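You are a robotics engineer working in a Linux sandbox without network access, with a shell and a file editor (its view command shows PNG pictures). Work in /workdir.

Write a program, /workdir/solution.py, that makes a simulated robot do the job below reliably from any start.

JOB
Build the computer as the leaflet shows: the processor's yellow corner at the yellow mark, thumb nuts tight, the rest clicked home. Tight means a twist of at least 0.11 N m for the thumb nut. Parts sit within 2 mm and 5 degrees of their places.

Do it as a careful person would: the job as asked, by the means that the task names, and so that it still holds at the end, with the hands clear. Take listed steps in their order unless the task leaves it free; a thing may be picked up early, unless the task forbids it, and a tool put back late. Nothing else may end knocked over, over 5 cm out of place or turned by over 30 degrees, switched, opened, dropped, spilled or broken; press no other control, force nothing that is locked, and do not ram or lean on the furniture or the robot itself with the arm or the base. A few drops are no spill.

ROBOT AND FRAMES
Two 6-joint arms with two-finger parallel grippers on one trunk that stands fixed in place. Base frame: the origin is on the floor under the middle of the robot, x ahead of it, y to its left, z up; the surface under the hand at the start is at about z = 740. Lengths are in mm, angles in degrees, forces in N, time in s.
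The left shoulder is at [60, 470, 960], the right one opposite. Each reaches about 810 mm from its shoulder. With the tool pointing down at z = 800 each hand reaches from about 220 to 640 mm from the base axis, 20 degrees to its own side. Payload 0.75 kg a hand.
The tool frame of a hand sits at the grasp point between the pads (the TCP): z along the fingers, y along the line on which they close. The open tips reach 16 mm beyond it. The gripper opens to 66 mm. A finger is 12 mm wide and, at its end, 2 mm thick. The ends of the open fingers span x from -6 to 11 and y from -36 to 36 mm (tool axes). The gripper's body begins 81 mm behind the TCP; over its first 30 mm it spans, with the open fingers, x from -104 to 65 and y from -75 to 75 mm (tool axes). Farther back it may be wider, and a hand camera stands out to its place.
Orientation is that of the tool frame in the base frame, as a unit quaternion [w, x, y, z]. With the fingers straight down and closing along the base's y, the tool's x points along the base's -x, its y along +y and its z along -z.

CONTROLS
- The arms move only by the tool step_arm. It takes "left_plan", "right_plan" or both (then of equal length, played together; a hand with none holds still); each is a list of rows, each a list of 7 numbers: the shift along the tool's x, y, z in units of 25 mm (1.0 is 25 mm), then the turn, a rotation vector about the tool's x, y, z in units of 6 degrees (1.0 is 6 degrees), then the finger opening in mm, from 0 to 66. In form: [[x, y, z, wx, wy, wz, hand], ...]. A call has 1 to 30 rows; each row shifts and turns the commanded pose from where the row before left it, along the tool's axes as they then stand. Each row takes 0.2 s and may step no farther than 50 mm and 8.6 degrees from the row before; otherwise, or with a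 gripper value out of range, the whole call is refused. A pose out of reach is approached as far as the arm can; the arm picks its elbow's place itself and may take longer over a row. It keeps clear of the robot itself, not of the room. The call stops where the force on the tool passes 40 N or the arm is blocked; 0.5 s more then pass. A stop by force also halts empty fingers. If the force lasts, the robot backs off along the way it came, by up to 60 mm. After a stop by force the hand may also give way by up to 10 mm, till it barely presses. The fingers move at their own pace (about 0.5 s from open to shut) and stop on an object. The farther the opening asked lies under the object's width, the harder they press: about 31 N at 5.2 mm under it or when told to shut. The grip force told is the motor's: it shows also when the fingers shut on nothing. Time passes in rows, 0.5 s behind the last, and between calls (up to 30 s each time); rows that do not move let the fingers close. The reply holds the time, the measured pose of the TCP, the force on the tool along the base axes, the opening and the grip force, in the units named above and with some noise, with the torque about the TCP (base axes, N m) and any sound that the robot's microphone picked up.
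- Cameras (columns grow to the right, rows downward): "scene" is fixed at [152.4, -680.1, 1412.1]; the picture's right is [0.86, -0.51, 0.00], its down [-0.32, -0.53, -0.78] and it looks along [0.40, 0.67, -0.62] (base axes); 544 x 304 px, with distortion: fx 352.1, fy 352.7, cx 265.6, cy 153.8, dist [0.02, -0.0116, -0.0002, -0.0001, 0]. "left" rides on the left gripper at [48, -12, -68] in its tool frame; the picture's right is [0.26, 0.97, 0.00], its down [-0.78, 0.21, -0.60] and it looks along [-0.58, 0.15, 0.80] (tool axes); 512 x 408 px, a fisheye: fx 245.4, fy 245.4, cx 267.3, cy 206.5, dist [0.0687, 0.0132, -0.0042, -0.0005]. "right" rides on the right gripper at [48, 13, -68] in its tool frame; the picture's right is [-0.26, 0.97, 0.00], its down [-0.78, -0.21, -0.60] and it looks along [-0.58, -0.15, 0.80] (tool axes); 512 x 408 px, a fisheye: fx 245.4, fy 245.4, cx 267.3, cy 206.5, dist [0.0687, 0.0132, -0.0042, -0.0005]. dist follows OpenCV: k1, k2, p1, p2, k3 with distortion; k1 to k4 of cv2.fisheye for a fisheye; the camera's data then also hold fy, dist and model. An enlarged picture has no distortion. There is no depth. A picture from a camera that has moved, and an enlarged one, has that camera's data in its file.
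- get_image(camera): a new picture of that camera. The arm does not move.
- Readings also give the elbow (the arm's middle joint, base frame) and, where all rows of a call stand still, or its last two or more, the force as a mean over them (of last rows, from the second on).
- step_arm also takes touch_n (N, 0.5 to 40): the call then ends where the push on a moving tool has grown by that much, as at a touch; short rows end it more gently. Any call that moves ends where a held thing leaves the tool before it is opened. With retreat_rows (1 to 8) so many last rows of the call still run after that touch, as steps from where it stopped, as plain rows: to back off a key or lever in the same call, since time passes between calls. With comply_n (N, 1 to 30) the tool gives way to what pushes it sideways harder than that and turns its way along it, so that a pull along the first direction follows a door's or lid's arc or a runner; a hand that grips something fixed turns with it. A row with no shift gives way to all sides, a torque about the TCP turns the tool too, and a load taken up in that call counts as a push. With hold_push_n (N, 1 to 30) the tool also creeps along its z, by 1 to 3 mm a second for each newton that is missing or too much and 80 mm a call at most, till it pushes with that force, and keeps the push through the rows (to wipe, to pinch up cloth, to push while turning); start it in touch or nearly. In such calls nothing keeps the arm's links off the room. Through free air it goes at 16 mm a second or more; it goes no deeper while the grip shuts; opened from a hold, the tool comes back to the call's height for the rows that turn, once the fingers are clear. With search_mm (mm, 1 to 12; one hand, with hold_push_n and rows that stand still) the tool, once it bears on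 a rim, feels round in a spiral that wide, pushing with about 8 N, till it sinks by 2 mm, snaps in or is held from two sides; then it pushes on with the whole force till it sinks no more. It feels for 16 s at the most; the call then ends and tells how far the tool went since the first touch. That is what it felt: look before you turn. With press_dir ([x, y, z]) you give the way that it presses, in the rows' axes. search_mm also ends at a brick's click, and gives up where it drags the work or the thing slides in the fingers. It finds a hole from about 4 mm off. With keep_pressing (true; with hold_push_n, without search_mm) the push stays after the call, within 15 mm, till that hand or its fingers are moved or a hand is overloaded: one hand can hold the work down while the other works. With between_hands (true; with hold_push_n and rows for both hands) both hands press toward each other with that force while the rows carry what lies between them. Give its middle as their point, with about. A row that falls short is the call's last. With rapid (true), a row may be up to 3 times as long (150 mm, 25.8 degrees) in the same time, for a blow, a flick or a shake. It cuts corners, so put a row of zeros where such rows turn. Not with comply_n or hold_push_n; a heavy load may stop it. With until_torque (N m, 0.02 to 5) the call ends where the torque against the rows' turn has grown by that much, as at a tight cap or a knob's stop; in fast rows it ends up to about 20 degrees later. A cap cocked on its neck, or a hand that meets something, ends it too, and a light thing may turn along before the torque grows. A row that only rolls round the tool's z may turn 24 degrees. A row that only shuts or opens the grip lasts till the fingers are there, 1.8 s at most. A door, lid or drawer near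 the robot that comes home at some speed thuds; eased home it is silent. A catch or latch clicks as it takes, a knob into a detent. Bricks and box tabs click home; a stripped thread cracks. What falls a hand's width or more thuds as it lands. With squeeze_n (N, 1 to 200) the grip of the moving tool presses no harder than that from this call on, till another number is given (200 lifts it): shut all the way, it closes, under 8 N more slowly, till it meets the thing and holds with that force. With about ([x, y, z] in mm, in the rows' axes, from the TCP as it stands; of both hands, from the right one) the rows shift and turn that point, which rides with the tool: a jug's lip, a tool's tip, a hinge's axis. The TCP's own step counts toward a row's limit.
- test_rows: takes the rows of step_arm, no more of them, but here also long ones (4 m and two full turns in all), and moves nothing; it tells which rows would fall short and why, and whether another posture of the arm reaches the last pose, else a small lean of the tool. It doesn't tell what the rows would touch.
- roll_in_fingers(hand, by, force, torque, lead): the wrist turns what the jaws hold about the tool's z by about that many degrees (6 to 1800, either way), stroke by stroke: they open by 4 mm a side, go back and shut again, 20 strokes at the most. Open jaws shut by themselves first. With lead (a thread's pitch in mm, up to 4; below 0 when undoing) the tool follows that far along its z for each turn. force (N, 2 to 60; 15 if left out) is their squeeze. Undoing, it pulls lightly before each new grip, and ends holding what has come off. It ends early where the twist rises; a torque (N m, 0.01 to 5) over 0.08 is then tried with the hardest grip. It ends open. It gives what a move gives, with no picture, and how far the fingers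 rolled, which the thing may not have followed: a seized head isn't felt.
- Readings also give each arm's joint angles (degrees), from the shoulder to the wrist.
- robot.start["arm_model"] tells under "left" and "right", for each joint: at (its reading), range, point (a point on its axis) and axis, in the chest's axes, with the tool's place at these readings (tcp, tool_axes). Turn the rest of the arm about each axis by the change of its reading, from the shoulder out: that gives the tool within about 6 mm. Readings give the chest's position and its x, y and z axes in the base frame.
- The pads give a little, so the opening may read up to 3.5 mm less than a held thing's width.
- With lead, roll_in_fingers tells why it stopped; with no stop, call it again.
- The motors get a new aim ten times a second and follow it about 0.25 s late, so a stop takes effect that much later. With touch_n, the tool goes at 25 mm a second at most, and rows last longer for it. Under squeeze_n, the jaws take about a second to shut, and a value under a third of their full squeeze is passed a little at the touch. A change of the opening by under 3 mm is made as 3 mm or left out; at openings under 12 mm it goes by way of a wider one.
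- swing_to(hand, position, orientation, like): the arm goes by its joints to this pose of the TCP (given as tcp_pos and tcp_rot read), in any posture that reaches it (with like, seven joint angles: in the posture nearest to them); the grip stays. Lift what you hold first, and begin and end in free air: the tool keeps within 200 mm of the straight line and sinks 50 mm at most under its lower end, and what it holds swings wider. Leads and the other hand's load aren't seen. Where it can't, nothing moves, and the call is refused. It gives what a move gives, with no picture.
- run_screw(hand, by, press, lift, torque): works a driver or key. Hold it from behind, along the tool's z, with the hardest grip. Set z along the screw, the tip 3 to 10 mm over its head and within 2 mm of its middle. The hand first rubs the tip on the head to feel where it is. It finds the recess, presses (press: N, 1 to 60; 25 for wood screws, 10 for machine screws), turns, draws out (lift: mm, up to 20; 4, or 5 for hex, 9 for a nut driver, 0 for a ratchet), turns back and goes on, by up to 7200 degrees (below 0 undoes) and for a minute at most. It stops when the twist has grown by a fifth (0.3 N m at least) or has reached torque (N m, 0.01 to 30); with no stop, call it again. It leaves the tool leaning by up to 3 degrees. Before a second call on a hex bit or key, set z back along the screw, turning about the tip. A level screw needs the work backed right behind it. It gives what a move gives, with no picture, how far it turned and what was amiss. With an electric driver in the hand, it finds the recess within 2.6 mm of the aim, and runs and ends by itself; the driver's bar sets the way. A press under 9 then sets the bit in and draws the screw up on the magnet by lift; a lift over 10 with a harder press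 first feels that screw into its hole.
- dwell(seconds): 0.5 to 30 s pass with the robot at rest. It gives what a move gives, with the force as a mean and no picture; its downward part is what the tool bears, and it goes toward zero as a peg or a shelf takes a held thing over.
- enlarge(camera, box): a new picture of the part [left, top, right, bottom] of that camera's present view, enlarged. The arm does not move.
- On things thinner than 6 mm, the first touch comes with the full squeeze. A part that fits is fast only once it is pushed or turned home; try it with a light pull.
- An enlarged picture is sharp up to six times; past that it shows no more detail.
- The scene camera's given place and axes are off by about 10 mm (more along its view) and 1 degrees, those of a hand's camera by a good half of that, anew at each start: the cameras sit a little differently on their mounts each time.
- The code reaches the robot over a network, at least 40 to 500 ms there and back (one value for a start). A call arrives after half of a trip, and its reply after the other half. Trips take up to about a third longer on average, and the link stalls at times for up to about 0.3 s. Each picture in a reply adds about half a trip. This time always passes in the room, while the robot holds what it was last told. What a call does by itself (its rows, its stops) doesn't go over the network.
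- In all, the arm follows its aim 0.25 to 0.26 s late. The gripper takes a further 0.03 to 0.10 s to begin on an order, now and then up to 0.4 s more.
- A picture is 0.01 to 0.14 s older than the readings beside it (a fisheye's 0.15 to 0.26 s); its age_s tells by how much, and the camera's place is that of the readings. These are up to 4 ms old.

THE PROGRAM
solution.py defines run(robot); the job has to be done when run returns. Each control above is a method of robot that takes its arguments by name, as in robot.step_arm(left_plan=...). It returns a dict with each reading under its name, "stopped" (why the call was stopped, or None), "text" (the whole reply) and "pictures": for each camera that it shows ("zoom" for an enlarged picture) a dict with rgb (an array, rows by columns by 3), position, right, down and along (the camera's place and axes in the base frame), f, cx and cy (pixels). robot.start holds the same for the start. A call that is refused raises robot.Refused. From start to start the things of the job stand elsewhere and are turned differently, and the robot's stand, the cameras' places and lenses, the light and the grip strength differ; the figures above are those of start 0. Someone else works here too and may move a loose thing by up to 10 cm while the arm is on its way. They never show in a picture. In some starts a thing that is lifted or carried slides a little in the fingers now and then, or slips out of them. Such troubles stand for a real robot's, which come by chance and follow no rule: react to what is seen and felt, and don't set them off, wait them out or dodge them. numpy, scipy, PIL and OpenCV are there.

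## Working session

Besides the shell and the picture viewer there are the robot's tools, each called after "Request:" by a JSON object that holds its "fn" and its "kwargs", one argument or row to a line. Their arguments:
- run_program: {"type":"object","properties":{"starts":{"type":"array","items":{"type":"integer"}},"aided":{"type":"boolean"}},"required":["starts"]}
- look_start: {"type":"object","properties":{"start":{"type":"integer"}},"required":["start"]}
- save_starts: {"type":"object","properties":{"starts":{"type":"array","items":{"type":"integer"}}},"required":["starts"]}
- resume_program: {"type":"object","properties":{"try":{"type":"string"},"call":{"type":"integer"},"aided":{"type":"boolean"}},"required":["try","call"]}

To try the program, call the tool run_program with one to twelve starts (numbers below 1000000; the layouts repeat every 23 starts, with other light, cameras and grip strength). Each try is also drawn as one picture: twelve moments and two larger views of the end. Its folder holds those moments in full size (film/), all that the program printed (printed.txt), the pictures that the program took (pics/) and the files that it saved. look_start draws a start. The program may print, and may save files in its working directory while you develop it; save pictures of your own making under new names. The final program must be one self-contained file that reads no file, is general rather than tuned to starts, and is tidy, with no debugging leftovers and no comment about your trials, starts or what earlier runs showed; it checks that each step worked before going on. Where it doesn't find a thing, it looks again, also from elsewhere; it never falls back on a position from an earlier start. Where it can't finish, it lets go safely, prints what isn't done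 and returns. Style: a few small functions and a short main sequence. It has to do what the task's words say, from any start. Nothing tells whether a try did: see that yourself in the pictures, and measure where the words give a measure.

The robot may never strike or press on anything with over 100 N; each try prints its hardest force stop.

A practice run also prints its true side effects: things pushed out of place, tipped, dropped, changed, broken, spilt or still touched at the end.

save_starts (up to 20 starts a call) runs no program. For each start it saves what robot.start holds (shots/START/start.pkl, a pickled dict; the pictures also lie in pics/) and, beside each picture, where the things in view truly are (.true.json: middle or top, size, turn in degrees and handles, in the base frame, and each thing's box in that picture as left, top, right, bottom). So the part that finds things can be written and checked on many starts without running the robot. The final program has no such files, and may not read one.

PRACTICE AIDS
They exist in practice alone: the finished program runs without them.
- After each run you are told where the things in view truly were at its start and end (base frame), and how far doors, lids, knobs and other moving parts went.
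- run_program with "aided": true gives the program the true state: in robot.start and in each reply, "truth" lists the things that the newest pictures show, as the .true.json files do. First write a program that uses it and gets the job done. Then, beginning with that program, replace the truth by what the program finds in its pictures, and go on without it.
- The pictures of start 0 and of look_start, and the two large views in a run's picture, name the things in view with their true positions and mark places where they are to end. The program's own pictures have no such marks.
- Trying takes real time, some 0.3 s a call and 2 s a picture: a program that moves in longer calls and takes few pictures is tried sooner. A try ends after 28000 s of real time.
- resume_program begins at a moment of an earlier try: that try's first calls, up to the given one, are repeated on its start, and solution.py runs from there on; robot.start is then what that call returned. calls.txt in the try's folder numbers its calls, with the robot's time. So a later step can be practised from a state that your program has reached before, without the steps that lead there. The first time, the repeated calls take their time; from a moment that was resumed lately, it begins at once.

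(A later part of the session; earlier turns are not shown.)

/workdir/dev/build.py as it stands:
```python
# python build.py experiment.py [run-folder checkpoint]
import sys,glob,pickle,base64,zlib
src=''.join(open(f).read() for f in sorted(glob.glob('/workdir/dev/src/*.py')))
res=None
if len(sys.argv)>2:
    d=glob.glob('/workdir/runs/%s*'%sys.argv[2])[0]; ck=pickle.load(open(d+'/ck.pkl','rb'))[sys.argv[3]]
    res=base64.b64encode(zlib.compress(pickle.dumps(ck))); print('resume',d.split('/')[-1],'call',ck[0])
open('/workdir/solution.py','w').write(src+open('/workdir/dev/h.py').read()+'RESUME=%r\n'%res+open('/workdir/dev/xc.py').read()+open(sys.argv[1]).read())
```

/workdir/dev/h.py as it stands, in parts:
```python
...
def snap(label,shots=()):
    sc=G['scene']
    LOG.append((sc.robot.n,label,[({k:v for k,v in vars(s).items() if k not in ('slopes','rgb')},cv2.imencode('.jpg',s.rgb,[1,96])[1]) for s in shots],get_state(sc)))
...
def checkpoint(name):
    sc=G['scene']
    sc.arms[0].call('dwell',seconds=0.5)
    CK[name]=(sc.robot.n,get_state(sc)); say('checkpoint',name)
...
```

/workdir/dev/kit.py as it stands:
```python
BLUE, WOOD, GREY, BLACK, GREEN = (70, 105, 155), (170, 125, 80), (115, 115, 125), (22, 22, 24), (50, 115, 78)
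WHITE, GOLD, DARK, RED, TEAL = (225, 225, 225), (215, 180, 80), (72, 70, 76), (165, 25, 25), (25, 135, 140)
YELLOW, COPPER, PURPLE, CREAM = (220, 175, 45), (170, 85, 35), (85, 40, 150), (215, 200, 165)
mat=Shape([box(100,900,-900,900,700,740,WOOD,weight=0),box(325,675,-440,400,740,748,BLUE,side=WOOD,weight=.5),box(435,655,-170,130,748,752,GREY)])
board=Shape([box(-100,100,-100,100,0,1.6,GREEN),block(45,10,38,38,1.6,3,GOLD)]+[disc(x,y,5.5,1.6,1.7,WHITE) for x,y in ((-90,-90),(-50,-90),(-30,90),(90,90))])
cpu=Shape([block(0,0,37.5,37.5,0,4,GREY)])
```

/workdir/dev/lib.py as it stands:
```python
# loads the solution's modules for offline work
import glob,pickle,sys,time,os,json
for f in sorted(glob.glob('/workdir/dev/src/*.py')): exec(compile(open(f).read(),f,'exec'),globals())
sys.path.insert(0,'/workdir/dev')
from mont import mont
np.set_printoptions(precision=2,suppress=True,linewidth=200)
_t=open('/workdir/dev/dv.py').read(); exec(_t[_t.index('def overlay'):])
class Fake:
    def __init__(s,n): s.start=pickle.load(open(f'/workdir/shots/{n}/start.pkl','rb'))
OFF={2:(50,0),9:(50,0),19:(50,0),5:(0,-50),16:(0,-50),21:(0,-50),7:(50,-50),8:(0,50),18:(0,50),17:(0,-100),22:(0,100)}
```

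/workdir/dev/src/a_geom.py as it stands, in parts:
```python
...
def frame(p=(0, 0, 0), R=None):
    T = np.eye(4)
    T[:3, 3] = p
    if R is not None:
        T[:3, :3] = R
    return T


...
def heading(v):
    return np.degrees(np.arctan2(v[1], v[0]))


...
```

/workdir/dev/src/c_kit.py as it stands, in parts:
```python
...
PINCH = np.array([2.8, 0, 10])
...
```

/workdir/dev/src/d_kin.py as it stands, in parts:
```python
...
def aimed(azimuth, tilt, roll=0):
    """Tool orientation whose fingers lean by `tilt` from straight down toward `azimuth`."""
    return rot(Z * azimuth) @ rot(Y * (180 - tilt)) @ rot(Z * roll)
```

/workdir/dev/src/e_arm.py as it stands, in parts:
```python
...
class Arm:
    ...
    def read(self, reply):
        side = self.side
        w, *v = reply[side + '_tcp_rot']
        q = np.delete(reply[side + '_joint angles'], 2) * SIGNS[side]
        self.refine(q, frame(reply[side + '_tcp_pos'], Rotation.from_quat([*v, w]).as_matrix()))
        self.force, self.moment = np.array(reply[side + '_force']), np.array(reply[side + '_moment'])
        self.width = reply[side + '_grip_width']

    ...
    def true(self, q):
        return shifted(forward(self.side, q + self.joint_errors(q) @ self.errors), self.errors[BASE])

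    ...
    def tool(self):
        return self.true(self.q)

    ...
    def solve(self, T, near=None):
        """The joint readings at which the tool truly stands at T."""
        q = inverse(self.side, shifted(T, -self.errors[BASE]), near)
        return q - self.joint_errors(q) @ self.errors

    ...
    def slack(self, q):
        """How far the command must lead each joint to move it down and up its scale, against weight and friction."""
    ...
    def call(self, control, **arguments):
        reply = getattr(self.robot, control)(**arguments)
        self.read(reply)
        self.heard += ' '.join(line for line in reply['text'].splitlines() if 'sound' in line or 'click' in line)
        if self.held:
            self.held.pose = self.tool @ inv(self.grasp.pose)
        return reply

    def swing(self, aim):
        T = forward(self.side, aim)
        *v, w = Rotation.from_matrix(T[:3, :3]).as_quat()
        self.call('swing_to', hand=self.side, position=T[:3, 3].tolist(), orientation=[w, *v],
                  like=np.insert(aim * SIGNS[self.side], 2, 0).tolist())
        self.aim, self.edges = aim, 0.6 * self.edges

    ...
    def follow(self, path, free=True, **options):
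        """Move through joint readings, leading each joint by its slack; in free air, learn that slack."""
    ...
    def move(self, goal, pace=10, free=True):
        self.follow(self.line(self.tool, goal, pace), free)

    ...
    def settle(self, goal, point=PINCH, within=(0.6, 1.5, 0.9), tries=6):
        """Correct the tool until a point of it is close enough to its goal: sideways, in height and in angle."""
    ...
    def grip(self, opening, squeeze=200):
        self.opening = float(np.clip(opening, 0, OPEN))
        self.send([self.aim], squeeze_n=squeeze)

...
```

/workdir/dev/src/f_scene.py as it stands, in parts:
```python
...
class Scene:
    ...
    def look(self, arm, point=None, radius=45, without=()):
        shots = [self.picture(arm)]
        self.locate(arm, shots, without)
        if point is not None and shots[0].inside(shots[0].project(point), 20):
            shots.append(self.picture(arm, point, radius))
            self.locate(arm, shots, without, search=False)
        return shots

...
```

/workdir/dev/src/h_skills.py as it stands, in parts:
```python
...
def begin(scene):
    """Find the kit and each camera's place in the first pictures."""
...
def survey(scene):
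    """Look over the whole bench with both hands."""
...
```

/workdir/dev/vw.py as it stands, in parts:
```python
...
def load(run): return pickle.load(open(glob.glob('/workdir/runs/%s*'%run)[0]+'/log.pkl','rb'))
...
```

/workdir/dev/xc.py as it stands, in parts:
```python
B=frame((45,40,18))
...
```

Request:
{"fn": "resume_program", "kwargs": {
  "try": "021_start29",
  "call": 131,
  "aided": true
}}

```text
start 29: the program ran to its end; ended at 358 s after 12 calls; force stops 0; side effects: none; picture: runs/022_start29/film.png
truly, at the start (base frame, mm): green motherboard middle [550.0, 270.0, 775.0], turned -90.0 degrees; processor middle [385.0, 190.0, 760.0], turned -90.0 degrees; copper cooler middle [385.0, 310.0, 766.0], turned -90.0 degrees; thumb nut middle [380.0, 115.0, 769.0], turned -90.0 degrees; thumb nut middle [380.0, 63.0, 769.0], turned -90.0 degrees; thumb nut middle [380.0, 11.0, 769.0], turned -90.0 degrees; thumb nut middle [318.0, -50.0, 753.0], turned -169.0 degrees; cooler fan middle [380.0, -110.0, 755.0], turned -90.0 degrees; purple heat sink middle [365.0, -205.0, 755.0], turned -90.0 degrees; memory stick middle [590.0, -215.0, 768.0], turned -90.0 degrees; memory stick middle [590.0, -260.0, 768.0], turned -90.0 degrees; graphics card middle [480.0, -337.0, 787.0], turned -90.0 degrees; sound card middle [415.0, -341.0, 780.0], turned -90.0 degrees; teal drive middle [610.0, -320.0, 798.0], turned -90.0 degrees; teal drive middle [610.0, -380.0, 798.0], turned -90.0 degrees; green power button middle [360.0, -310.0, 761.0], turned -90.0 degrees
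truly, at the end (base frame, mm): green motherboard middle [544.0, 20.0, 781.0], turned -90.0 degrees; copper cooler middle [385.0, 310.0, 766.0], turned -90.0 degrees; thumb nut middle [380.0, 115.0, 769.0], turned -90.0 degrees; thumb nut middle [380.0, 63.0, 769.0], turned -90.0 degrees; thumb nut middle [455.0, -70.0, 789.0], turned -78.0 degrees; thumb nut middle [317.0, -48.0, 753.0], turned 137.0 degrees; cooler fan middle [380.0, -110.0, 755.0], turned -90.0 degrees; purple heat sink middle [365.0, -205.0, 755.0], turned -90.0 degrees; memory stick middle [590.0, -215.0, 768.0], turned -90.0 degrees; memory stick middle [590.0, -260.0, 768.0], turned -90.0 degrees; graphics card middle [480.0, -337.0, 787.0], turned -90.0 degrees; sound card middle [415.0, -341.0, 780.0], turned -90.0 degrees; teal drive middle [610.0, -320.0, 798.0], turned -90.0 degrees; teal drive middle [610.0, -380.0, 798.0], turned -90.0 degrees; green power button middle [360.0, -310.0, 761.0], turned -90.0 degrees; blue project board middle [500.0, -20.0, 752.0], turned -90.0 degrees
7.4
left_tcp_pos: [501.3, 70.8, 910.1]
left_tcp_rot: [0.245, 0.7, 0.611, -0.277]
left_force: [-0.8, 0.1, -0.2]
left_mean force: [-0.25, 0.12, 0.17]
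left_moment: [0.01, -0.04, 0.03]
left_grip_width: 65.6
left_grasp_force: 0.0
left_joint angles: [29.8, 41.4, 0.0, 66.1, 45.9, 62.1, -86.7]
left_elbow: [271.0, 349.0, 1146.0]
right_tcp_pos: [453.8, -71.4, 819.5]
right_tcp_rot: [-0.002, -0.172, 0.985, 0.034]
right_force: [-0.5, -0.6, 1.0]
right_mean force: [0.36, 0.15, -0.14]
right_moment: [0.01, -0.02, 0.02]
right_grip_width: 26.7
right_grasp_force: 0.0
right_joint angles: [44.1, 49.7, 0.0, 57.8, 3.6, 70.6, 23.2]
right_elbow: [252.1, -284.0, 1108.8]
chest position: [-0.2, 0.1, 960.0]
chest axes: [[1.0, 0.0, 0.0], [0.0, 1.0, 0.0], [0.0, 0.0, 1.0]]
fingers rolled: 360.0
strokes: 3
['stopped', 'text', 'time_s', 'left_tcp_pos', 'left_tcp_rot', 'left_force', 'left_mean force', 'left_moment', 'left_grip_width', 'left_grasp_force', 'left_joint angles', 'left_elbow', 'right_tcp_pos', 'right_tcp_rot', 'right_force', 'right_mean force', 'right_moment', 'right_grip_width', 'right_grasp_force', 'right_joint angles', 'right_elbow', 'chest position', 'chest axes', 'fingers rolled', 'strokes', 'truth', 'pictures']
[132 217s] [-44.86 -49.45  69.11] [-0.5 -0.6  1. ] [ 0.01 -0.02  0.02] 26.7 [44.14 49.61 57.84  3.59 70.66 23.2 ]
[('thumb nut', [455.0, -70.0, 793.0], -83.0, 0)]
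   #134 roll_in_fingers: fingers rolled: 360.0 | strokes: 4
[134 245s] [-45.44 -49.34  66.6 ] [ 1.6  1.4 -0.1] [-0.03  0.01  0.03] 27.5 [44.29 49.67 58.23  3.28 70.13 22.7 ]
[('thumb nut', [455.0, -70.0, 793.0], -83.0, 0)]
   #136 roll_in_fingers: fingers rolled: 360.0 | strokes: 4
[136 273s] [-45.95 -49.93  63.86] [-1.5 -0.8 -0.6] [-0.03 -0.01  0.  ] 26.7 [44.35 49.86 58.43  3.08 69.92 22.11]
[('thumb nut', [455.0, -70.0, 792.0], -82.0, 0)]
   #138 roll_in_fingers: fingers rolled: 360.0 | strokes: 4
[138 300s] [-45.5  -49.45  59.23] [ 0.7  0.  -1.1] [0.   0.   0.04] 26.7 [44.49 49.87 59.35  2.67 68.33 21.3 ]
[('thumb nut', [455.0, -70.0, 791.0], -81.0, 0)]
   #140 roll_in_fingers: fingers rolled: 360.0 | strokes: 4
[140 328s] [-42.88 -47.74  56.78] [ 0.6  0.7 -0.2] [-0.03  0.04  0.05] 27.0 [44.52 49.96 59.71  2.33 66.81 20.1 ]
[('thumb nut', [455.0, -70.0, 790.0], -80.0, 0)]
   #142 roll_in_fingers: fingers rolled: 360.0 | strokes: 4
[142 358s] [-47.24 -51.43  48.77] [-1.9 -0.6  0.1] [0.05 0.   0.  ] 25.1 [44.5  49.97 61.3   2.56 66.   19.39]
[('thumb nut', [455.0, -70.0, 789.0], -78.0, 0)]
[143 358s] end
```

```bash
cd /workdir/dev; cat > x3.py <<'E'
def experiment(scene):
    arm=scene.arms[1]; part=arm.held; arm.held=None
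    arm.read(scene.robot.start); arm.opening=28
    arm.swing(arm.q+arm.slack(arm.q).mean(0))
    end=B@frame((-90,-90,2))
    R=arm.tool[:3,:3]; az=heading(-R[:,0]); 
    def pose(turn): 
        R=aimed(az+turn,0); return frame(end[:3,3]+37*Z-R@PINCH,R)
    for k in range(6):
        arm.opening=28
        arm.move(pose(45),10); arm.settle(pose(45),within=(1,1.5,2))
        arm.grip(0)
        out=[]
        for t in range(39,-46,-6):
            arm.follow([arm.solve(pose(t),arm.q)]*3,free=False)
            out.append((t,round(heading(-arm.tool[:3,0])-az,1),arm.moment[2],round(arm.aim[5]-arm.q[5],2)))
            if abs(arm.moment[2])>0.6: break
        print(out)
        g=scene.robot.get_image(camera='left'); print([t for t in g['truth'] if 'nut' in t['name'] and t['centre'][0]>430])
        arm.grip(28)
E
python build.py x3.py 021 'nut on'
```

```text
resume 021_start29 call 131
```

Request:
{"fn": "resume_program", "kwargs": {
  "try": "022_start29",
  "call": 141,
  "aided": true
}}

```text
start 29: the program ran to its end; ended at 520 s after 123 calls; force stops 0; side effects: none; picture: runs/023_start29/film.png
truly, at the start (base frame, mm): green motherboard middle [550.0, 270.0, 775.0], turned -90.0 degrees; processor middle [385.0, 190.0, 760.0], turned -90.0 degrees; copper cooler middle [385.0, 310.0, 766.0], turned -90.0 degrees; thumb nut middle [380.0, 115.0, 769.0], turned -90.0 degrees; thumb nut middle [380.0, 63.0, 769.0], turned -90.0 degrees; thumb nut middle [380.0, 11.0, 769.0], turned -90.0 degrees; thumb nut middle [318.0, -50.0, 753.0], turned -169.0 degrees; cooler fan middle [380.0, -110.0, 755.0], turned -90.0 degrees; purple heat sink middle [365.0, -205.0, 755.0], turned -90.0 degrees; memory stick middle [590.0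, -215.0, 768.0], turned -90.0 degrees; memory stick middle [590.0, -260.0, 768.0], turned -90.0 degrees; graphics card middle [480.0, -337.0, 787.0], turned -90.0 degrees; sound card middle [415.0, -341.0, 780.0], turned -90.0 degrees; teal drive middle [610.0, -320.0, 798.0], turned -90.0 degrees; teal drive middle [610.0, -380.0, 798.0], turned -90.0 degrees; green power button middle [360.0, -310.0, 761.0], turned -90.0 degrees
truly, at the end (base frame, mm): green motherboard middle [544.0, 19.0, 781.0], turned -90.0 degrees; copper cooler middle [385.0, 310.0, 766.0], turned -90.0 degrees; thumb nut middle [380.0, 115.0, 769.0], turned -90.0 degrees; thumb nut middle [380.0, 63.0, 769.0], turned -90.0 degrees; thumb nut middle [455.0, -70.0, 789.0], turned -135.0 degrees; thumb nut middle [316.0, -48.0, 753.0], turned 137.0 degrees; cooler fan middle [380.0, -110.0, 755.0], turned -90.0 degrees; purple heat sink middle [365.0, -205.0, 755.0], turned -90.0 degrees; memory stick middle [590.0, -215.0, 768.0], turned -90.0 degrees; memory stick middle [590.0, -260.0, 768.0], turned -90.0 degrees; graphics card middle [480.0, -337.0, 787.0], turned -90.0 degrees; sound card middle [415.0, -341.0, 780.0], turned -90.0 degrees; teal drive middle [610.0, -320.0, 798.0], turned -90.0 degrees; teal drive middle [610.0, -380.0, 798.0], turned -90.0 degrees; green power button middle [360.0, -310.0, 761.0], turned -90.0 degrees; blue project board middle [500.0, -20.0, 752.0], turned -90.0 degrees
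)), (-27, np.float64(-27.0), np.float64(0.05), np.float64(0.32)), (-33, np.float64(-32.9), np.float64(0.06), np.float64(0.3)), (-39, np.float64(-38.7), np.float64(0.04), np.float64(0.6)), (-45, np.float64(-44.5), np.float64(0.08), np.float64(0.74))]
[{'name': 'thumb nut', 'centre': [455.0, -70.0, 789.0], 'size': [18.0, 18.0, 43.0], 'yaw': -79.0, 'tilt': 0, 'foot_top_z': [768.0, 811.0]}]
[(39, np.float64(39.4), np.float64(0.09), np.float64(0.69)), (33, np.float64(33.6), np.float64(0.07), np.float64(0.97)), (27, np.float64(27.5), np.float64(0.05), np.float64(0.84)), (21, np.float64(21.5), np.float64(0.08), np.float64(0.7)), (15, np.float64(15.7), np.float64(0.11), np.float64(0.97)), (9, np.float64(9.3), np.float64(0.09), np.float64(0.56)), (3, np.float64(3.3), np.float64(0.07), np.float64(0.61)), (-3, np.float64(-2.3), np.float64(0.14), np.float64(0.99)), (-9, np.float64(-8.4), np.float64(0.14), np.float64(0.85)), (-15, np.float64(-14.5), np.float64(0.21), np.float64(0.71)), (-21, np.float64(-20.6), np.float64(0.21), np.float64(0.6)), (-27, np.float64(-26.6), np.float64(0.19), np.float64(0.7)), (-33, np.float64(-32.6), np.float64(0.15), np.float64(0.68)), (-39, np.float64(-38.3), np.float64(0.13), np.float64(0.94)), (-45, np.float64(-44.8), np.float64(0.12), np.float64(0.52))]
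[{'name': 'thumb nut', 'centre': [455.0, -70.0, 789.0], 'size': [18.0, 18.0, 43.0], 'yaw': -131.0, 'tilt': 0, 'foot_top_z': [768.0, 811.0]}]
[(39, np.float64(39.9), np.float64(0.12), np.float64(1.21)), (33, np.float64(33.8), np.float64(0.19), np.float64(1.12)), (27, np.float64(27.8), np.float64(0.24), np.float64(1.08)), (21, np.float64(21.4), np.float64(0.16), np.float64(0.73)), (15, np.float64(15.6), np.float64(0.12), np.float64(0.91)), (9, np.float64(9.8), np.float64(0.11), np.float64(1.05)), (3, np.float64(3.7), np.float64(0.18), np.float64(1.01)), (-3, np.float64(-2.1), np.float64(0.2), np.float64(1.22)), (-9, np.float64(-8.2), np.float64(0.11), np.float64(1.17)), (-15, np.float64(-14.3), np.float64(0.13), np.float64(0.95)), (-21, np.float64(-20.6), np.float64(0.05), np.float64(0.61)), (-27, np.float64(-26.3), np.float64(0.22), np.float64(1.1)), (-33, np.float64(-32.3), np.float64(0.21), np.float64(1.06)), (-39, np.float64(-38.1), np.float64(0.13), np.float64(1.09)), (-45, np.float64(-44.4), np.float64(0.13), np.float64(0.87))]
[{'name': 'thumb nut', 'centre': [455.0, -70.0, 789.0], 'size': [18.0, 18.0, 43.0], 'yaw': -135.0, 'tilt': 0, 'foot_top_z': [768.0, 811.0]}]
[254 520s] end
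```

```bash
cd /workdir; cat runs/023*/printed.txt | sed 's/np.float64//g' | cut -c1-700
```

```text
[(39, (39.2), (0.07), (0.45)), (33, (33.0), (0.04), (0.29)), (27, (27.2), (0.05), (0.48)), (21, (21.0), (0.02), (0.27)), (15, (15.3), (0.07), (0.52)), (9, (9.1), (0.1), (0.33)), (3, (3.3), (0.03), (0.57)), (-3, (-3.0), (0.04), (0.18)), (-9, (-8.8), (0.05), (0.41)), (-15, (-14.6), (0.02), (0.61)), (-21, (-20.7), (0.04), (0.57)), (-27, (-26.6), (0.05), (0.68)), (-33, (-32.8), (0.06), (0.46)), (-39, (-38.7), (0.04), (0.52)), (-45, (-44.6), (0.02), (0.61))]
[{'name': 'thumb nut', 'centre': [455.0, -70.0, 790.0], 'size': [18.0, 18.0, 43.0], 'yaw': -169.0, 'tilt': 0, 'foot_top_z': [769.0, 812.0]}]
[(39, (39.3), (0.06), (0.46)), (33, (33.5), (0.07), (0.74)), (27, (27.2), (0.05), (0.48)), (21, (21.1), (0.05), (0.26)), (15, (15.3), (0.07), (0.53)), (9, (9.1), (0.05), (0.34)), (3, (3.2), (0.04), (0.48)), (-3, (-2.9), (0.03), (0.35)), (-9, (-9.0), (0.03), (0.31)), (-15, (-14.8), (0.06), (0.51)), (-21, (-20.9), (0.02), (0.39)), (-27, (-27.0), (0.03), (0.36)), (-33, (-32.7), (0.03), (0.55)), (-39, (-39.1), (0.0), (0.21)), (-45, (-44.9), (0.02), (0.4))]
[{'name': 'thumb nut', 'centre': [455.0, -70.0, 790.0], 'size': [18.0, 18.0, 43.0], 'yaw': 101.0, 'tilt': 0, 'foot_top_z': [768.0, 811.0]}]
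[(39, (39.1), (0.03), (0.33)), (33, (33.3), (0.04), (0.47)), (27, (27.2), (0.05), (0.46)), (21, (21.2), (0.0), (0.35)), (15, (15.2), (0.07), (0.41)), (9, (9.2), (0.02), (0.41)), (3, (3.1), (0.04), (0.34)), (-3, (-2.8), (0.05), (0.42)), (-9, (-8.8), (0.03), (0.51)), (-15, (-14.9), (0.01), (0.36)), (-21, (-21.0), (0.09), (0.28)), (-27, (-27.0), (0.04), (0.28)), (-33, (-32.9), (0.02), (0.31)), (-39, (-38.8), (0.03), (0.48)), (-45, (-44.8), (0.06), (0.47))]
[{'name': 'thumb nut', 'centre': [455.0, -70.0, 790.0], 'size': [18.0, 18.0, 43.0], 'yaw': 11.0, 'tilt': 0, 'foot_top_z': [768.0, 811.0]}]
[(39, (39.3), (0.05), (0.51)), (33, (33.5), (0.05), (0.72)), (27, (27.3), (0.04), (0.57)), (21, (21.2), (0.01), (0.44)), (15, (15.1), (0.04), (0.34)), (9, (9.3), (0.06), (0.56)), (3, (3.2), (0.01), (0.46)), (-3, (-2.6), (0.06), (0.63)), (-9, (-8.7), (0.06), (0.5)), (-15, (-14.7), (0.04), (0.66)), (-21, (-20.9), (0.01), (0.44)), (-27, (-27.0), (0.05), (0.32)), (-33, (-32.9), (0.06), (0.3)), (-39, (-38.7), (0.04), (0.6)), (-45, (-44.5), (0.08), (0.74))]
[{'name': 'thumb nut', 'centre': [455.0, -70.0, 789.0], 'size': [18.0, 18.0, 43.0], 'yaw': -79.0, 'tilt': 0, 'foot_top_z': [768.0, 811.0]}]
[(39, (39.4), (0.09), (0.69)), (33, (33.6), (0.07), (0.97)), (27, (27.5), (0.05), (0.84)), (21, (21.5), (0.08), (0.7)), (15, (15.7), (0.11), (0.97)), (9, (9.3), (0.09), (0.56)), (3, (3.3), (0.07), (0.61)), (-3, (-2.3), (0.14), (0.99)), (-9, (-8.4), (0.14), (0.85)), (-15, (-14.5), (0.21), (0.71)), (-21, (-20.6), (0.21), (0.6)), (-27, (-26.6), (0.19), (0.7)), (-33, (-32.6), (0.15), (0.68)), (-39, (-38.3), (0.13), (0.94)), (-45, (-44.8), (0.12), (0.52))]
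[{'name': 'thumb nut', 'centre': [455.0, -70.0, 789.0], 'size': [18.0, 18.0, 43.0], 'yaw': -131.0, 'tilt': 0, 'foot_top_z': [768.0, 811.0]}]
[(39, (39.9), (0.12), (1.21)), (33, (33.8), (0.19), (1.12)), (27, (27.8), (0.24), (1.08)), (21, (21.4), (0.16), (0.73)), (15, (15.6), (0.12), (0.91)), (9, (9.8), (0.11), (1.05)), (3, (3.7), (0.18), (1.01)), (-3, (-2.1), (0.2), (1.22)), (-9, (-8.2), (0.11), (1.17)), (-15, (-14.3), (0.13), (0.95)), (-21, (-20.6), (0.05), (0.61)), (-27, (-26.3), (0.22), (1.1)), (-33, (-32.3), (0.21), (1.06)), (-39, (-38.1), (0.13), (1.09)), (-45, (-44.4), (0.13), (0.87))]
[{'name': 'thumb nut', 'centre': [455.0, -70.0, 789.0], 'size': [18.0, 18.0, 43.0], 'yaw': -135.0, 'tilt': 0, 'foot_top_z': [768.0, 811.0]}]
[254 520s] end
```

```bash
cd /workdir/dev; cat > x3.py <<'E'
def experiment(scene):
    arm=scene.arms[1]; part=arm.held; arm.held=None
    arm.read(scene.robot.start); arm.opening=28
    end=B@frame((-90,-90,2))
    az=20
    def pose(turn): 
        R=aimed(az+turn,0); return frame(end[:3,3]+35*Z-R@PINCH,R)
    for tq in (0.11,0.15,0.2,0.3,0.5):
        arm.swing(arm.q+arm.slack(arm.q).mean(0))
        arm.opening=28
        arm.move(pose(0),10); arm.settle(pose(0),within=(1,1.5,2))
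        r=arm.call('roll_in_fingers',hand='right',by=180,force=15,torque=tq,lead=0.8)
        print(tq,r['stopped'],r['text'].split('1.0]]')[-1])
        g=scene.robot.get_image(camera='left'); print([t['yaw'] for t in g['truth'] if 'nut' in t['name'] and t['centre'][0]>430])
    sh=scene.look(scene.arms[0],end[:3,3]+30*Z,20); snap('nut',sh)
E
python build.py x3.py 021 'nut on'; grep -n "get_image" ../runs/023*/calls.txt
```

```text
resume 021_start29 call 131
3:3 8.2 s get_image
5:5 12.8 s get_image
7:7 20.2 s get_image
9:9 26.9 s get_image
12:12 31.2 s get_image
14:14 35.8 s get_image
16:16 43.2 s get_image
18:18 47.9 s get_image
22:22 54.1 s get_image
25:25 58.0 s get_image
28:28 61.3 s get_image
32:32 66.2 s get_image
37:37 77.2 s get_image
42:42 84.2 s get_image
44:44 85.7 s get_image
47:47 89.1 s get_image
49:49 90.8 s get_image
65:65 107.3 s get_image
67:67 109.0 s get_image
72:72 115.8 s get_image
82:82 142.5 s get_image
85:85 146.0 s get_image
88:88 149.4 s get_image
91:91 153.5 s get_image
95:95 160.6 s get_image
100:100 166.4 s get_image
102:102 167.9 s get_image
108:108 174.4 s get_image
110:110 176.0 s get_image
127:127 192.6 s get_image
129:129 194.2 s get_image
133:133 217.7 s get_image
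135:135 245.3 s get_image
137:137 272.9 s get_image
139:139 300.5 s get_image
141:141 328.3 s get_image
160:160 356.1 s get_image
180:180 388.0 s get_image
202:202 422.0 s get_image
223:223 454.8 s get_image
243:243 486.9 s get_image
263:263 518.8 s get_image
```

Request:
{"fn": "resume_program", "kwargs": {
  "try": "023_start29",
  "call": 226,
  "aided": true
}}

```text
start 29: the program ran to its end; ended at 590 s after 30 calls; force stops 0; side effects: none; picture: runs/024_start29/film.png
truly, at the start (base frame, mm): green motherboard middle [550.0, 270.0, 775.0], turned -90.0 degrees; processor middle [385.0, 190.0, 760.0], turned -90.0 degrees; copper cooler middle [385.0, 310.0, 766.0], turned -90.0 degrees; thumb nut middle [380.0, 115.0, 769.0], turned -90.0 degrees; thumb nut middle [380.0, 63.0, 769.0], turned -90.0 degrees; thumb nut middle [380.0, 11.0, 769.0], turned -90.0 degrees; thumb nut middle [318.0, -50.0, 753.0], turned -169.0 degrees; cooler fan middle [380.0, -110.0, 755.0], turned -90.0 degrees; purple heat sink middle [365.0, -205.0, 755.0], turned -90.0 degrees; memory stick middle [590.0, -215.0, 768.0], turned -90.0 degrees; memory stick middle [590.0, -260.0, 768.0], turned -90.0 degrees; graphics card middle [480.0, -337.0, 787.0], turned -90.0 degrees; sound card middle [415.0, -341.0, 780.0], turned -90.0 degrees; teal drive middle [610.0, -320.0, 798.0], turned -90.0 degrees; teal drive middle [610.0, -380.0, 798.0], turned -90.0 degrees; green power button middle [360.0, -310.0, 761.0], turned -90.0 degrees
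truly, at the end (base frame, mm): green motherboard middle [544.0, 20.0, 781.0], turned -90.0 degrees; copper cooler middle [385.0, 310.0, 766.0], turned -90.0 degrees; thumb nut middle [380.0, 115.0, 769.0], turned -90.0 degrees; thumb nut middle [380.0, 63.0, 769.0], turned -90.0 degrees; thumb nut middle [455.0, -70.0, 789.0], turned -121.0 degrees; thumb nut middle [316.0, -48.0, 753.0], turned 137.0 degrees; cooler fan middle [380.0, -110.0, 755.0], turned -90.0 degrees; purple heat sink middle [365.0, -205.0, 755.0], turned -90.0 degrees; memory stick middle [590.0, -215.0, 768.0], turned -90.0 degrees; memory stick middle [590.0, -260.0, 768.0], turned -90.0 degrees; graphics card middle [480.0, -337.0, 787.0], turned -90.0 degrees; sound card middle [415.0, -340.0, 780.0], turned -90.0 degrees; teal drive middle [610.0, -320.0, 798.0], turned -90.0 degrees; teal drive middle [610.0, -380.0, 798.0], turned -90.0 degrees; green power button middle [360.0, -310.0, 761.0], turned -90.0 degrees; blue project board middle [500.0, -20.0, 752.0], turned -90.0 degrees
   #136 roll_in_fingers: fingers rolled: 64.0 | strokes: 2 | stopped: the twist at the wrist rose to the torque asked for
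0.11 the twist at the wrist rose to the torque asked for 
fingers rolled: 64.0
strokes: 2
stopped: the twist at the wrist rose to the torque asked for
[-109.0]
   #144 roll_in_fingers: fingers rolled: 139.0 | strokes: 4 | stopped: the twist at the wrist rose to the torque asked for
0.15 the twist at the wrist rose to the torque asked for 
fingers rolled: 139.0
strokes: 4
stopped: the twist at the wrist rose to the torque asked for
[-118.0]
   #148 roll_in_fingers: fingers rolled: 180.0 | strokes: 3
0.2 None 
fingers rolled: 180.0
strokes: 3
[-119.0]
   #153 roll_in_fingers: fingers rolled: 180.0 | strokes: 3
0.3 None 
fingers rolled: 180.0
strokes: 3
[-120.0]
   #158 roll_in_fingers: fingers rolled: 180.0 | strokes: 3
0.5 None 
fingers rolled: 180.0
strokes: 3
[-121.0]
[161 588s] end
```

```bash
cd /workdir; python - <<'E'
import json,glob
seen={}
for f in sorted(glob.glob('shots/29/pics/*.true.json')):
    d=json.load(open(f))
    L=d if isinstance(d,list) else d.get('things',d)
    for t in L:
        seen[(t['name'],str(t.get('centre')))]=t
for k,t in seen.items(): print({a:b for a,b in t.items() if a not in('box',)})
E
cat dev/t10.py; ls runs/011*/pics | wc -l; ls runs/009*/pics | wc -l; cat dev/e3.py; sed -n 1,60p dev/dv.py
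```

```text
{'name': 'green motherboard', 'centre': [550.0, 270.0, 775.0], 'size': [200.0, 200.0, 30.0], 'yaw': -90.0, 'tilt': 0, 'foot_top_z': [760.0, 790.0]}
{'name': 'processor', 'centre': [385.0, 190.0, 760.0], 'size': [38.0, 38.0, 4.0], 'yaw': -90.0, 'tilt': 0, 'foot_top_z': [758.0, 762.0]}
{'name': 'copper cooler', 'centre': [385.0, 310.0, 766.0], 'size': [120.0, 55.0, 37.0], 'yaw': -90.0, 'tilt': 0, 'foot_top_z': [748.0, 785.0]}
{'name': 'thumb nut', 'centre': [380.0, 115.0, 769.0], 'size': [18.0, 18.0, 43.0], 'yaw': -90.0, 'tilt': 0, 'foot_top_z': [748.0, 791.0]}
{'name': 'thumb nut', 'centre': [380.0, 63.0, 769.0], 'size': [18.0, 18.0, 43.0], 'yaw': -90.0, 'tilt': 0, 'foot_top_z': [748.0, 791.0]}
{'name': 'thumb nut', 'centre': [380.0, 11.0, 769.0], 'size': [18.0, 18.0, 43.0], 'yaw': -90.0, 'tilt': 0, 'foot_top_z': [748.0, 791.0]}
{'name': 'thumb nut', 'centre': [318.0, -50.0, 753.0], 'size': [18.0, 18.0, 43.0], 'yaw': -169.0, 'tilt': 101, 'foot_top_z': [740.0, 766.0]}
{'name': 'cooler fan', 'centre': [380.0, -110.0, 755.0], 'size': [50.0, 50.0, 15.0], 'yaw': -90.0, 'tilt': 0, 'foot_top_z': [748.0, 763.0]}
{'name': 'purple heat sink', 'centre': [365.0, -205.0, 755.0], 'size': [72.0, 22.0, 14.0], 'yaw': -90.0, 'tilt': 0, 'foot_top_z': [748.0, 762.0]}
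{'name': 'memory stick', 'centre': [590.0, -215.0, 768.0], 'size': [7.0, 133.0, 36.0], 'yaw': -90.0, 'tilt': 0, 'foot_top_z': [750.0, 786.0]}
{'name': 'memory stick', 'centre': [590.0, -260.0, 768.0], 'size': [7.0, 133.0, 36.0], 'yaw': -90.0, 'tilt': 0, 'foot_top_z': [750.0, 786.0]}
{'name': 'graphics card', 'centre': [480.0, -337.0, 787.0], 'size': [163.0, 18.0, 75.0], 'yaw': -90.0, 'tilt': 0, 'foot_top_z': [750.0, 825.0]}
{'name': 'sound card', 'centre': [415.0, -341.0, 780.0], 'size': [108.0, 18.0, 61.0], 'yaw': -90.0, 'tilt': 0, 'foot_top_z': [750.0, 811.0]}
{'name': 'teal drive', 'centre': [610.0, -320.0, 798.0], 'size': [7.0, 70.0, 100.0], 'yaw': -90.0, 'tilt': 0, 'foot_top_z': [748.0, 848.0]}
{'name': 'teal drive', 'centre': [610.0, -380.0, 798.0], 'size': [7.0, 70.0, 100.0], 'yaw': -90.0, 'tilt': 0, 'foot_top_z': [748.0, 848.0]}
{'name': 'green power button', 'centre': [360.0, -310.0, 761.0], 'size': [24.0, 24.0, 26.0], 'yaw': -90.0, 'tilt': 0, 'foot_top_z': [748.0, 774.0]}
exec(open('/workdir/dev/ba.py').read())
S=pickle.load(open('/workdir/runs/007_start29/shots.pkl','rb')); P=pickle.load(open('poses29.pkl','rb'))
def best(pt,n=8):
    pt=apply(KIT,pt); out=[]
    for i,s in enumerate(S):
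        if s['box'] is None: continue
        sh=Shot(s,P[i//6*6]); uv=sh.project(pt)
        if sh.inside(uv,40): out.append((-sh.f[0]/np.linalg.norm(pt-sh.pose[:3,3]),i,uv))
    out.sort(key=lambda a:a[0]); seen=set(); r=[]
    for o in out:
        if o[1]//6 not in seen: seen.add(o[1]//6); r.append(o)
    return r[:n]
def crops(pt,rad,n=8,bodies=None,px=300):
    ims=[];lab=[]
    for k,i,uv in best(pt,n):
        sh=Shot(S[i],P[i//6*6]); r=-k*rad; sc=px/2/r
        A=np.array([[sc,0,px/2-sc*uv[0]],[0,sc,px/2-sc*uv[1]]])
        im=cv2.warpAffine(sh.rgb[:,:,::-1].copy(),A,(px,px),flags=cv2.INTER_CUBIC)
        im=(255*(im/255.)**.7).astype(np.uint8)
        if bodies:
            e=Edges(sh,bodies,[],6/sc)
            for p in e.pixels@A[:,:2].T+A[:,2]: cv2.circle(im,tuple(np.round(p*16).astype(int)),10,(255,0,255),-1,cv2.LINE_AA,4)
        ims.append(im); lab.append(i)
    return ims,lab
if __name__=='__main__':
    bod=None
    if len(sys.argv)>3:
        M=Model(sys.argv[3]); g=M.env(M.v); shape={n:Shape(g[n]()) for n in NAMES}; bod=[Body(shape[n],KIT@frame(p)) for n,p in HOME]
    ims=[];lab=[]
    for pt,rad in eval(sys.argv[1]):
        a,b=crops(pt,rad,int(sys.argv[2]),bod); a+=[np.zeros((300,300,3),np.uint8)]*(int(sys.argv[2])-len(a)); b+=['']*(int(sys.argv[2])-len(b)); ims+=a;lab+=b
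    show(mont(ims,int(sys.argv[2]),1,lab))
40
6
def look(b,cam,P,rad,tag=''):
    p=b.last[cam]
    X=np.array([p['right'],p['down'],p['along']])@(np.array(P)-p['position'])
    if p['model']=='fisheye':
        th=np.arctan2(np.hypot(X[0],X[1]),X[2]); k=p['dist']; td=th*(1+k[0]*th**2+k[1]*th**4+k[2]*th**6+k[3]*th**8)
        uv=X[:2]/np.hypot(X[0],X[1])*td*p['f']+[p['cx'],p['cy']]
    else: uv=X[:2]/X[2]*p['f']+[p['cx'],p['cy']]
    r=rad*p['f']/np.linalg.norm(X); H,W=p['rgb'].shape[:2]
    box=[int(max(0,uv[0]-r)),int(max(0,uv[1]-r)),int(min(W,uv[0]+r)),int(min(H,uv[1]+r))]
    return b.shot(cam,box,tag)
def run(robot):
    b=B(robot); b.last=dict(robot.start['pictures'])
    P=np.array([300,60,950.])
    b.go('right',(250,-250,1000),tool(60,20))
    b.go('left',(300,150,950),tool(-90,0))
    b.go('right',(300,-170,1030),tool(90,55,0))
    b.go('left',P,tool(-90,0))
    for roll in (0,45,90,180,-90):
        if roll==-90: b.go('left',P,tool(-90,0,90)); b.go('left',P,tool(-90,0,0))
        b.go('left',P,tool(-90,0,roll+0.));b.go('left',P,tool(-90,0,roll+0.))
        b.last['right']=b.shot('right',tag=roll)
        look(b,'right',P+[0,0,70],130,roll)
        look(b,'right',P+[0,0,20],70,roll)
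        look(b,'scene',P+[0,0,60],130,roll)
    b.go('left',(400,150,900),tool(-30,0))
    for w in (66,40,20,7,0):
        b.grip('left',w); b.call('dwell',seconds=.5); print(w,b.r['left_grip_width'],b.r['left_grasp_force'])
        b.shot('left',tag=w); b.shot('left',[140,70,400,330],tag=w)
    b.save()
# development helpers
import pickle,sys,time,os
D='/workdir/dev/'
for f in ('geom.py','vision.py','kit.py'):
    if os.path.exists(D+f): exec(compile(open(D+f).read(),D+f,'exec'),globals())
from mont import mont
np.set_printoptions(precision=2,suppress=True,linewidth=200)
def overlay(shot,bodies,others=[],scale=2,gap=3,crop=None):
    im=cv2.resize(shot.rgb[:,:,::-1],None,fx=scale,fy=scale,interpolation=cv2.INTER_CUBIC)
    e=Edges(shot,bodies,others,gap)
    for p,s in zip(e.pixels,e.signed):
        cv2.circle(im,tuple(np.round(((p+.5)*scale-.5)*16).astype(int)),12,(255,0,255) if s else (255,255,0),-1,cv2.LINE_AA,4)
    return im
def ortho(shots,z,x0,x1,y0,y1,ppm,grid=10,mask_dark=False,plane='z'):
    xs=np.arange(x0,x1,1/ppm); ys=np.arange(y0,y1,1/ppm)
    A,Bb=np.meshgrid(xs,ys,indexing='ij'); C=np.full(A.shape,z,float)
    P=np.stack({'z':(A,Bb,C),'x':(C,Bb,A),'y':(Bb,C,A)}[plane],-1)
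    out=np.zeros((*A.shape,3),np.uint8)
    for s in shots:
        uv=s.project(P); ok=s.inside(uv,1)
        im=cv2.remap(s.rgb[:,:,::-1].copy(),uv.astype(np.float32),None,cv2.INTER_CUBIC)
        out[ok]=im[ok]
    if grid:
        for x in np.arange(np.ceil(x0/grid)*grid,x1,grid):
            r=int(round((x-x0)*ppm)); 
            if r<len(out): out[r,::4]=(0,255,255)
        for y in np.arange(np.ceil(y0/grid)*grid,y1,grid):
            c=int(round((y-y0)*ppm)); 
            if c<out.shape[1]: out[::4,c]=(0,255,255)
        if plane!='z': out=out[::-1].copy()
        for x in np.arange(np.ceil(x0/grid)*grid,x1,grid):
            r=int(round((x-x0)*ppm)); r=r if plane=='z' else len(out)-1-r
            cv2.putText(out,'%g'%x,(0,r+4),0,.42,(255,255,255),1,cv2.LINE_AA)
        for y in np.arange(np.ceil(y0/grid)*grid,y1,grid): cv2.putText(out,'%g'%y,(int(round((y-y0)*ppm))-12,11),0,.42,(255,255,255),1,cv2.LINE_AA)
    return out
def show(im,name='a'): cv2.imwrite(f'/workdir/v/{name}.png',im)
```

```bash
cd /workdir/dev; cat > x4.py <<'E'
def experiment(scene):
    begin(scene); shots=survey(scene)
    checkpoint('surveyed')
E
python build.py x4.py; cat t16.py
```

```text
exec(open('lib.py').read())
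G=[]
for n in range(40):
    r=Fake(n); sc=Scene(r); t=time.time()
    shots=[Shot(r.start['pictures'][a.side],a.tool@a.eye) for a in sc.arms]
    G.append([untwist(inv(forward(a.side,a.q)@EYES[a.side])@camera_pose(r.start['pictures'][a.side])) for a in sc.arms])
    for a,s in zip(sc.arms,shots): sc.calibrate_eye(a,[s]); s.pose=a.tool@a.eye
    sc.find_kit(shots); off=np.array([*OFF.get(n%23,(0,0)),0])
    out=[n,-sc.arms[0].errors[BASE]-KIT_AT-off]
    for a,s in zip(sc.arms,shots):
        for k in range(2):
            s.pose=a.tool@a.eye; ok=sc.locate(a,[s])
        f=Fit([s],[sc.bench]+sc.parts,sc.hands(),a.tool,[1,1,1,.3,.3,.3],False)
        out+=[ok,round(f.score,2),(-a.errors[BASE]-KIT_AT-off).round(0),a.errors[OFFSET].round(1)]
    print(*out,round(time.time()-t,1))
print(np.mean(G,0),np.std(G,0))
```

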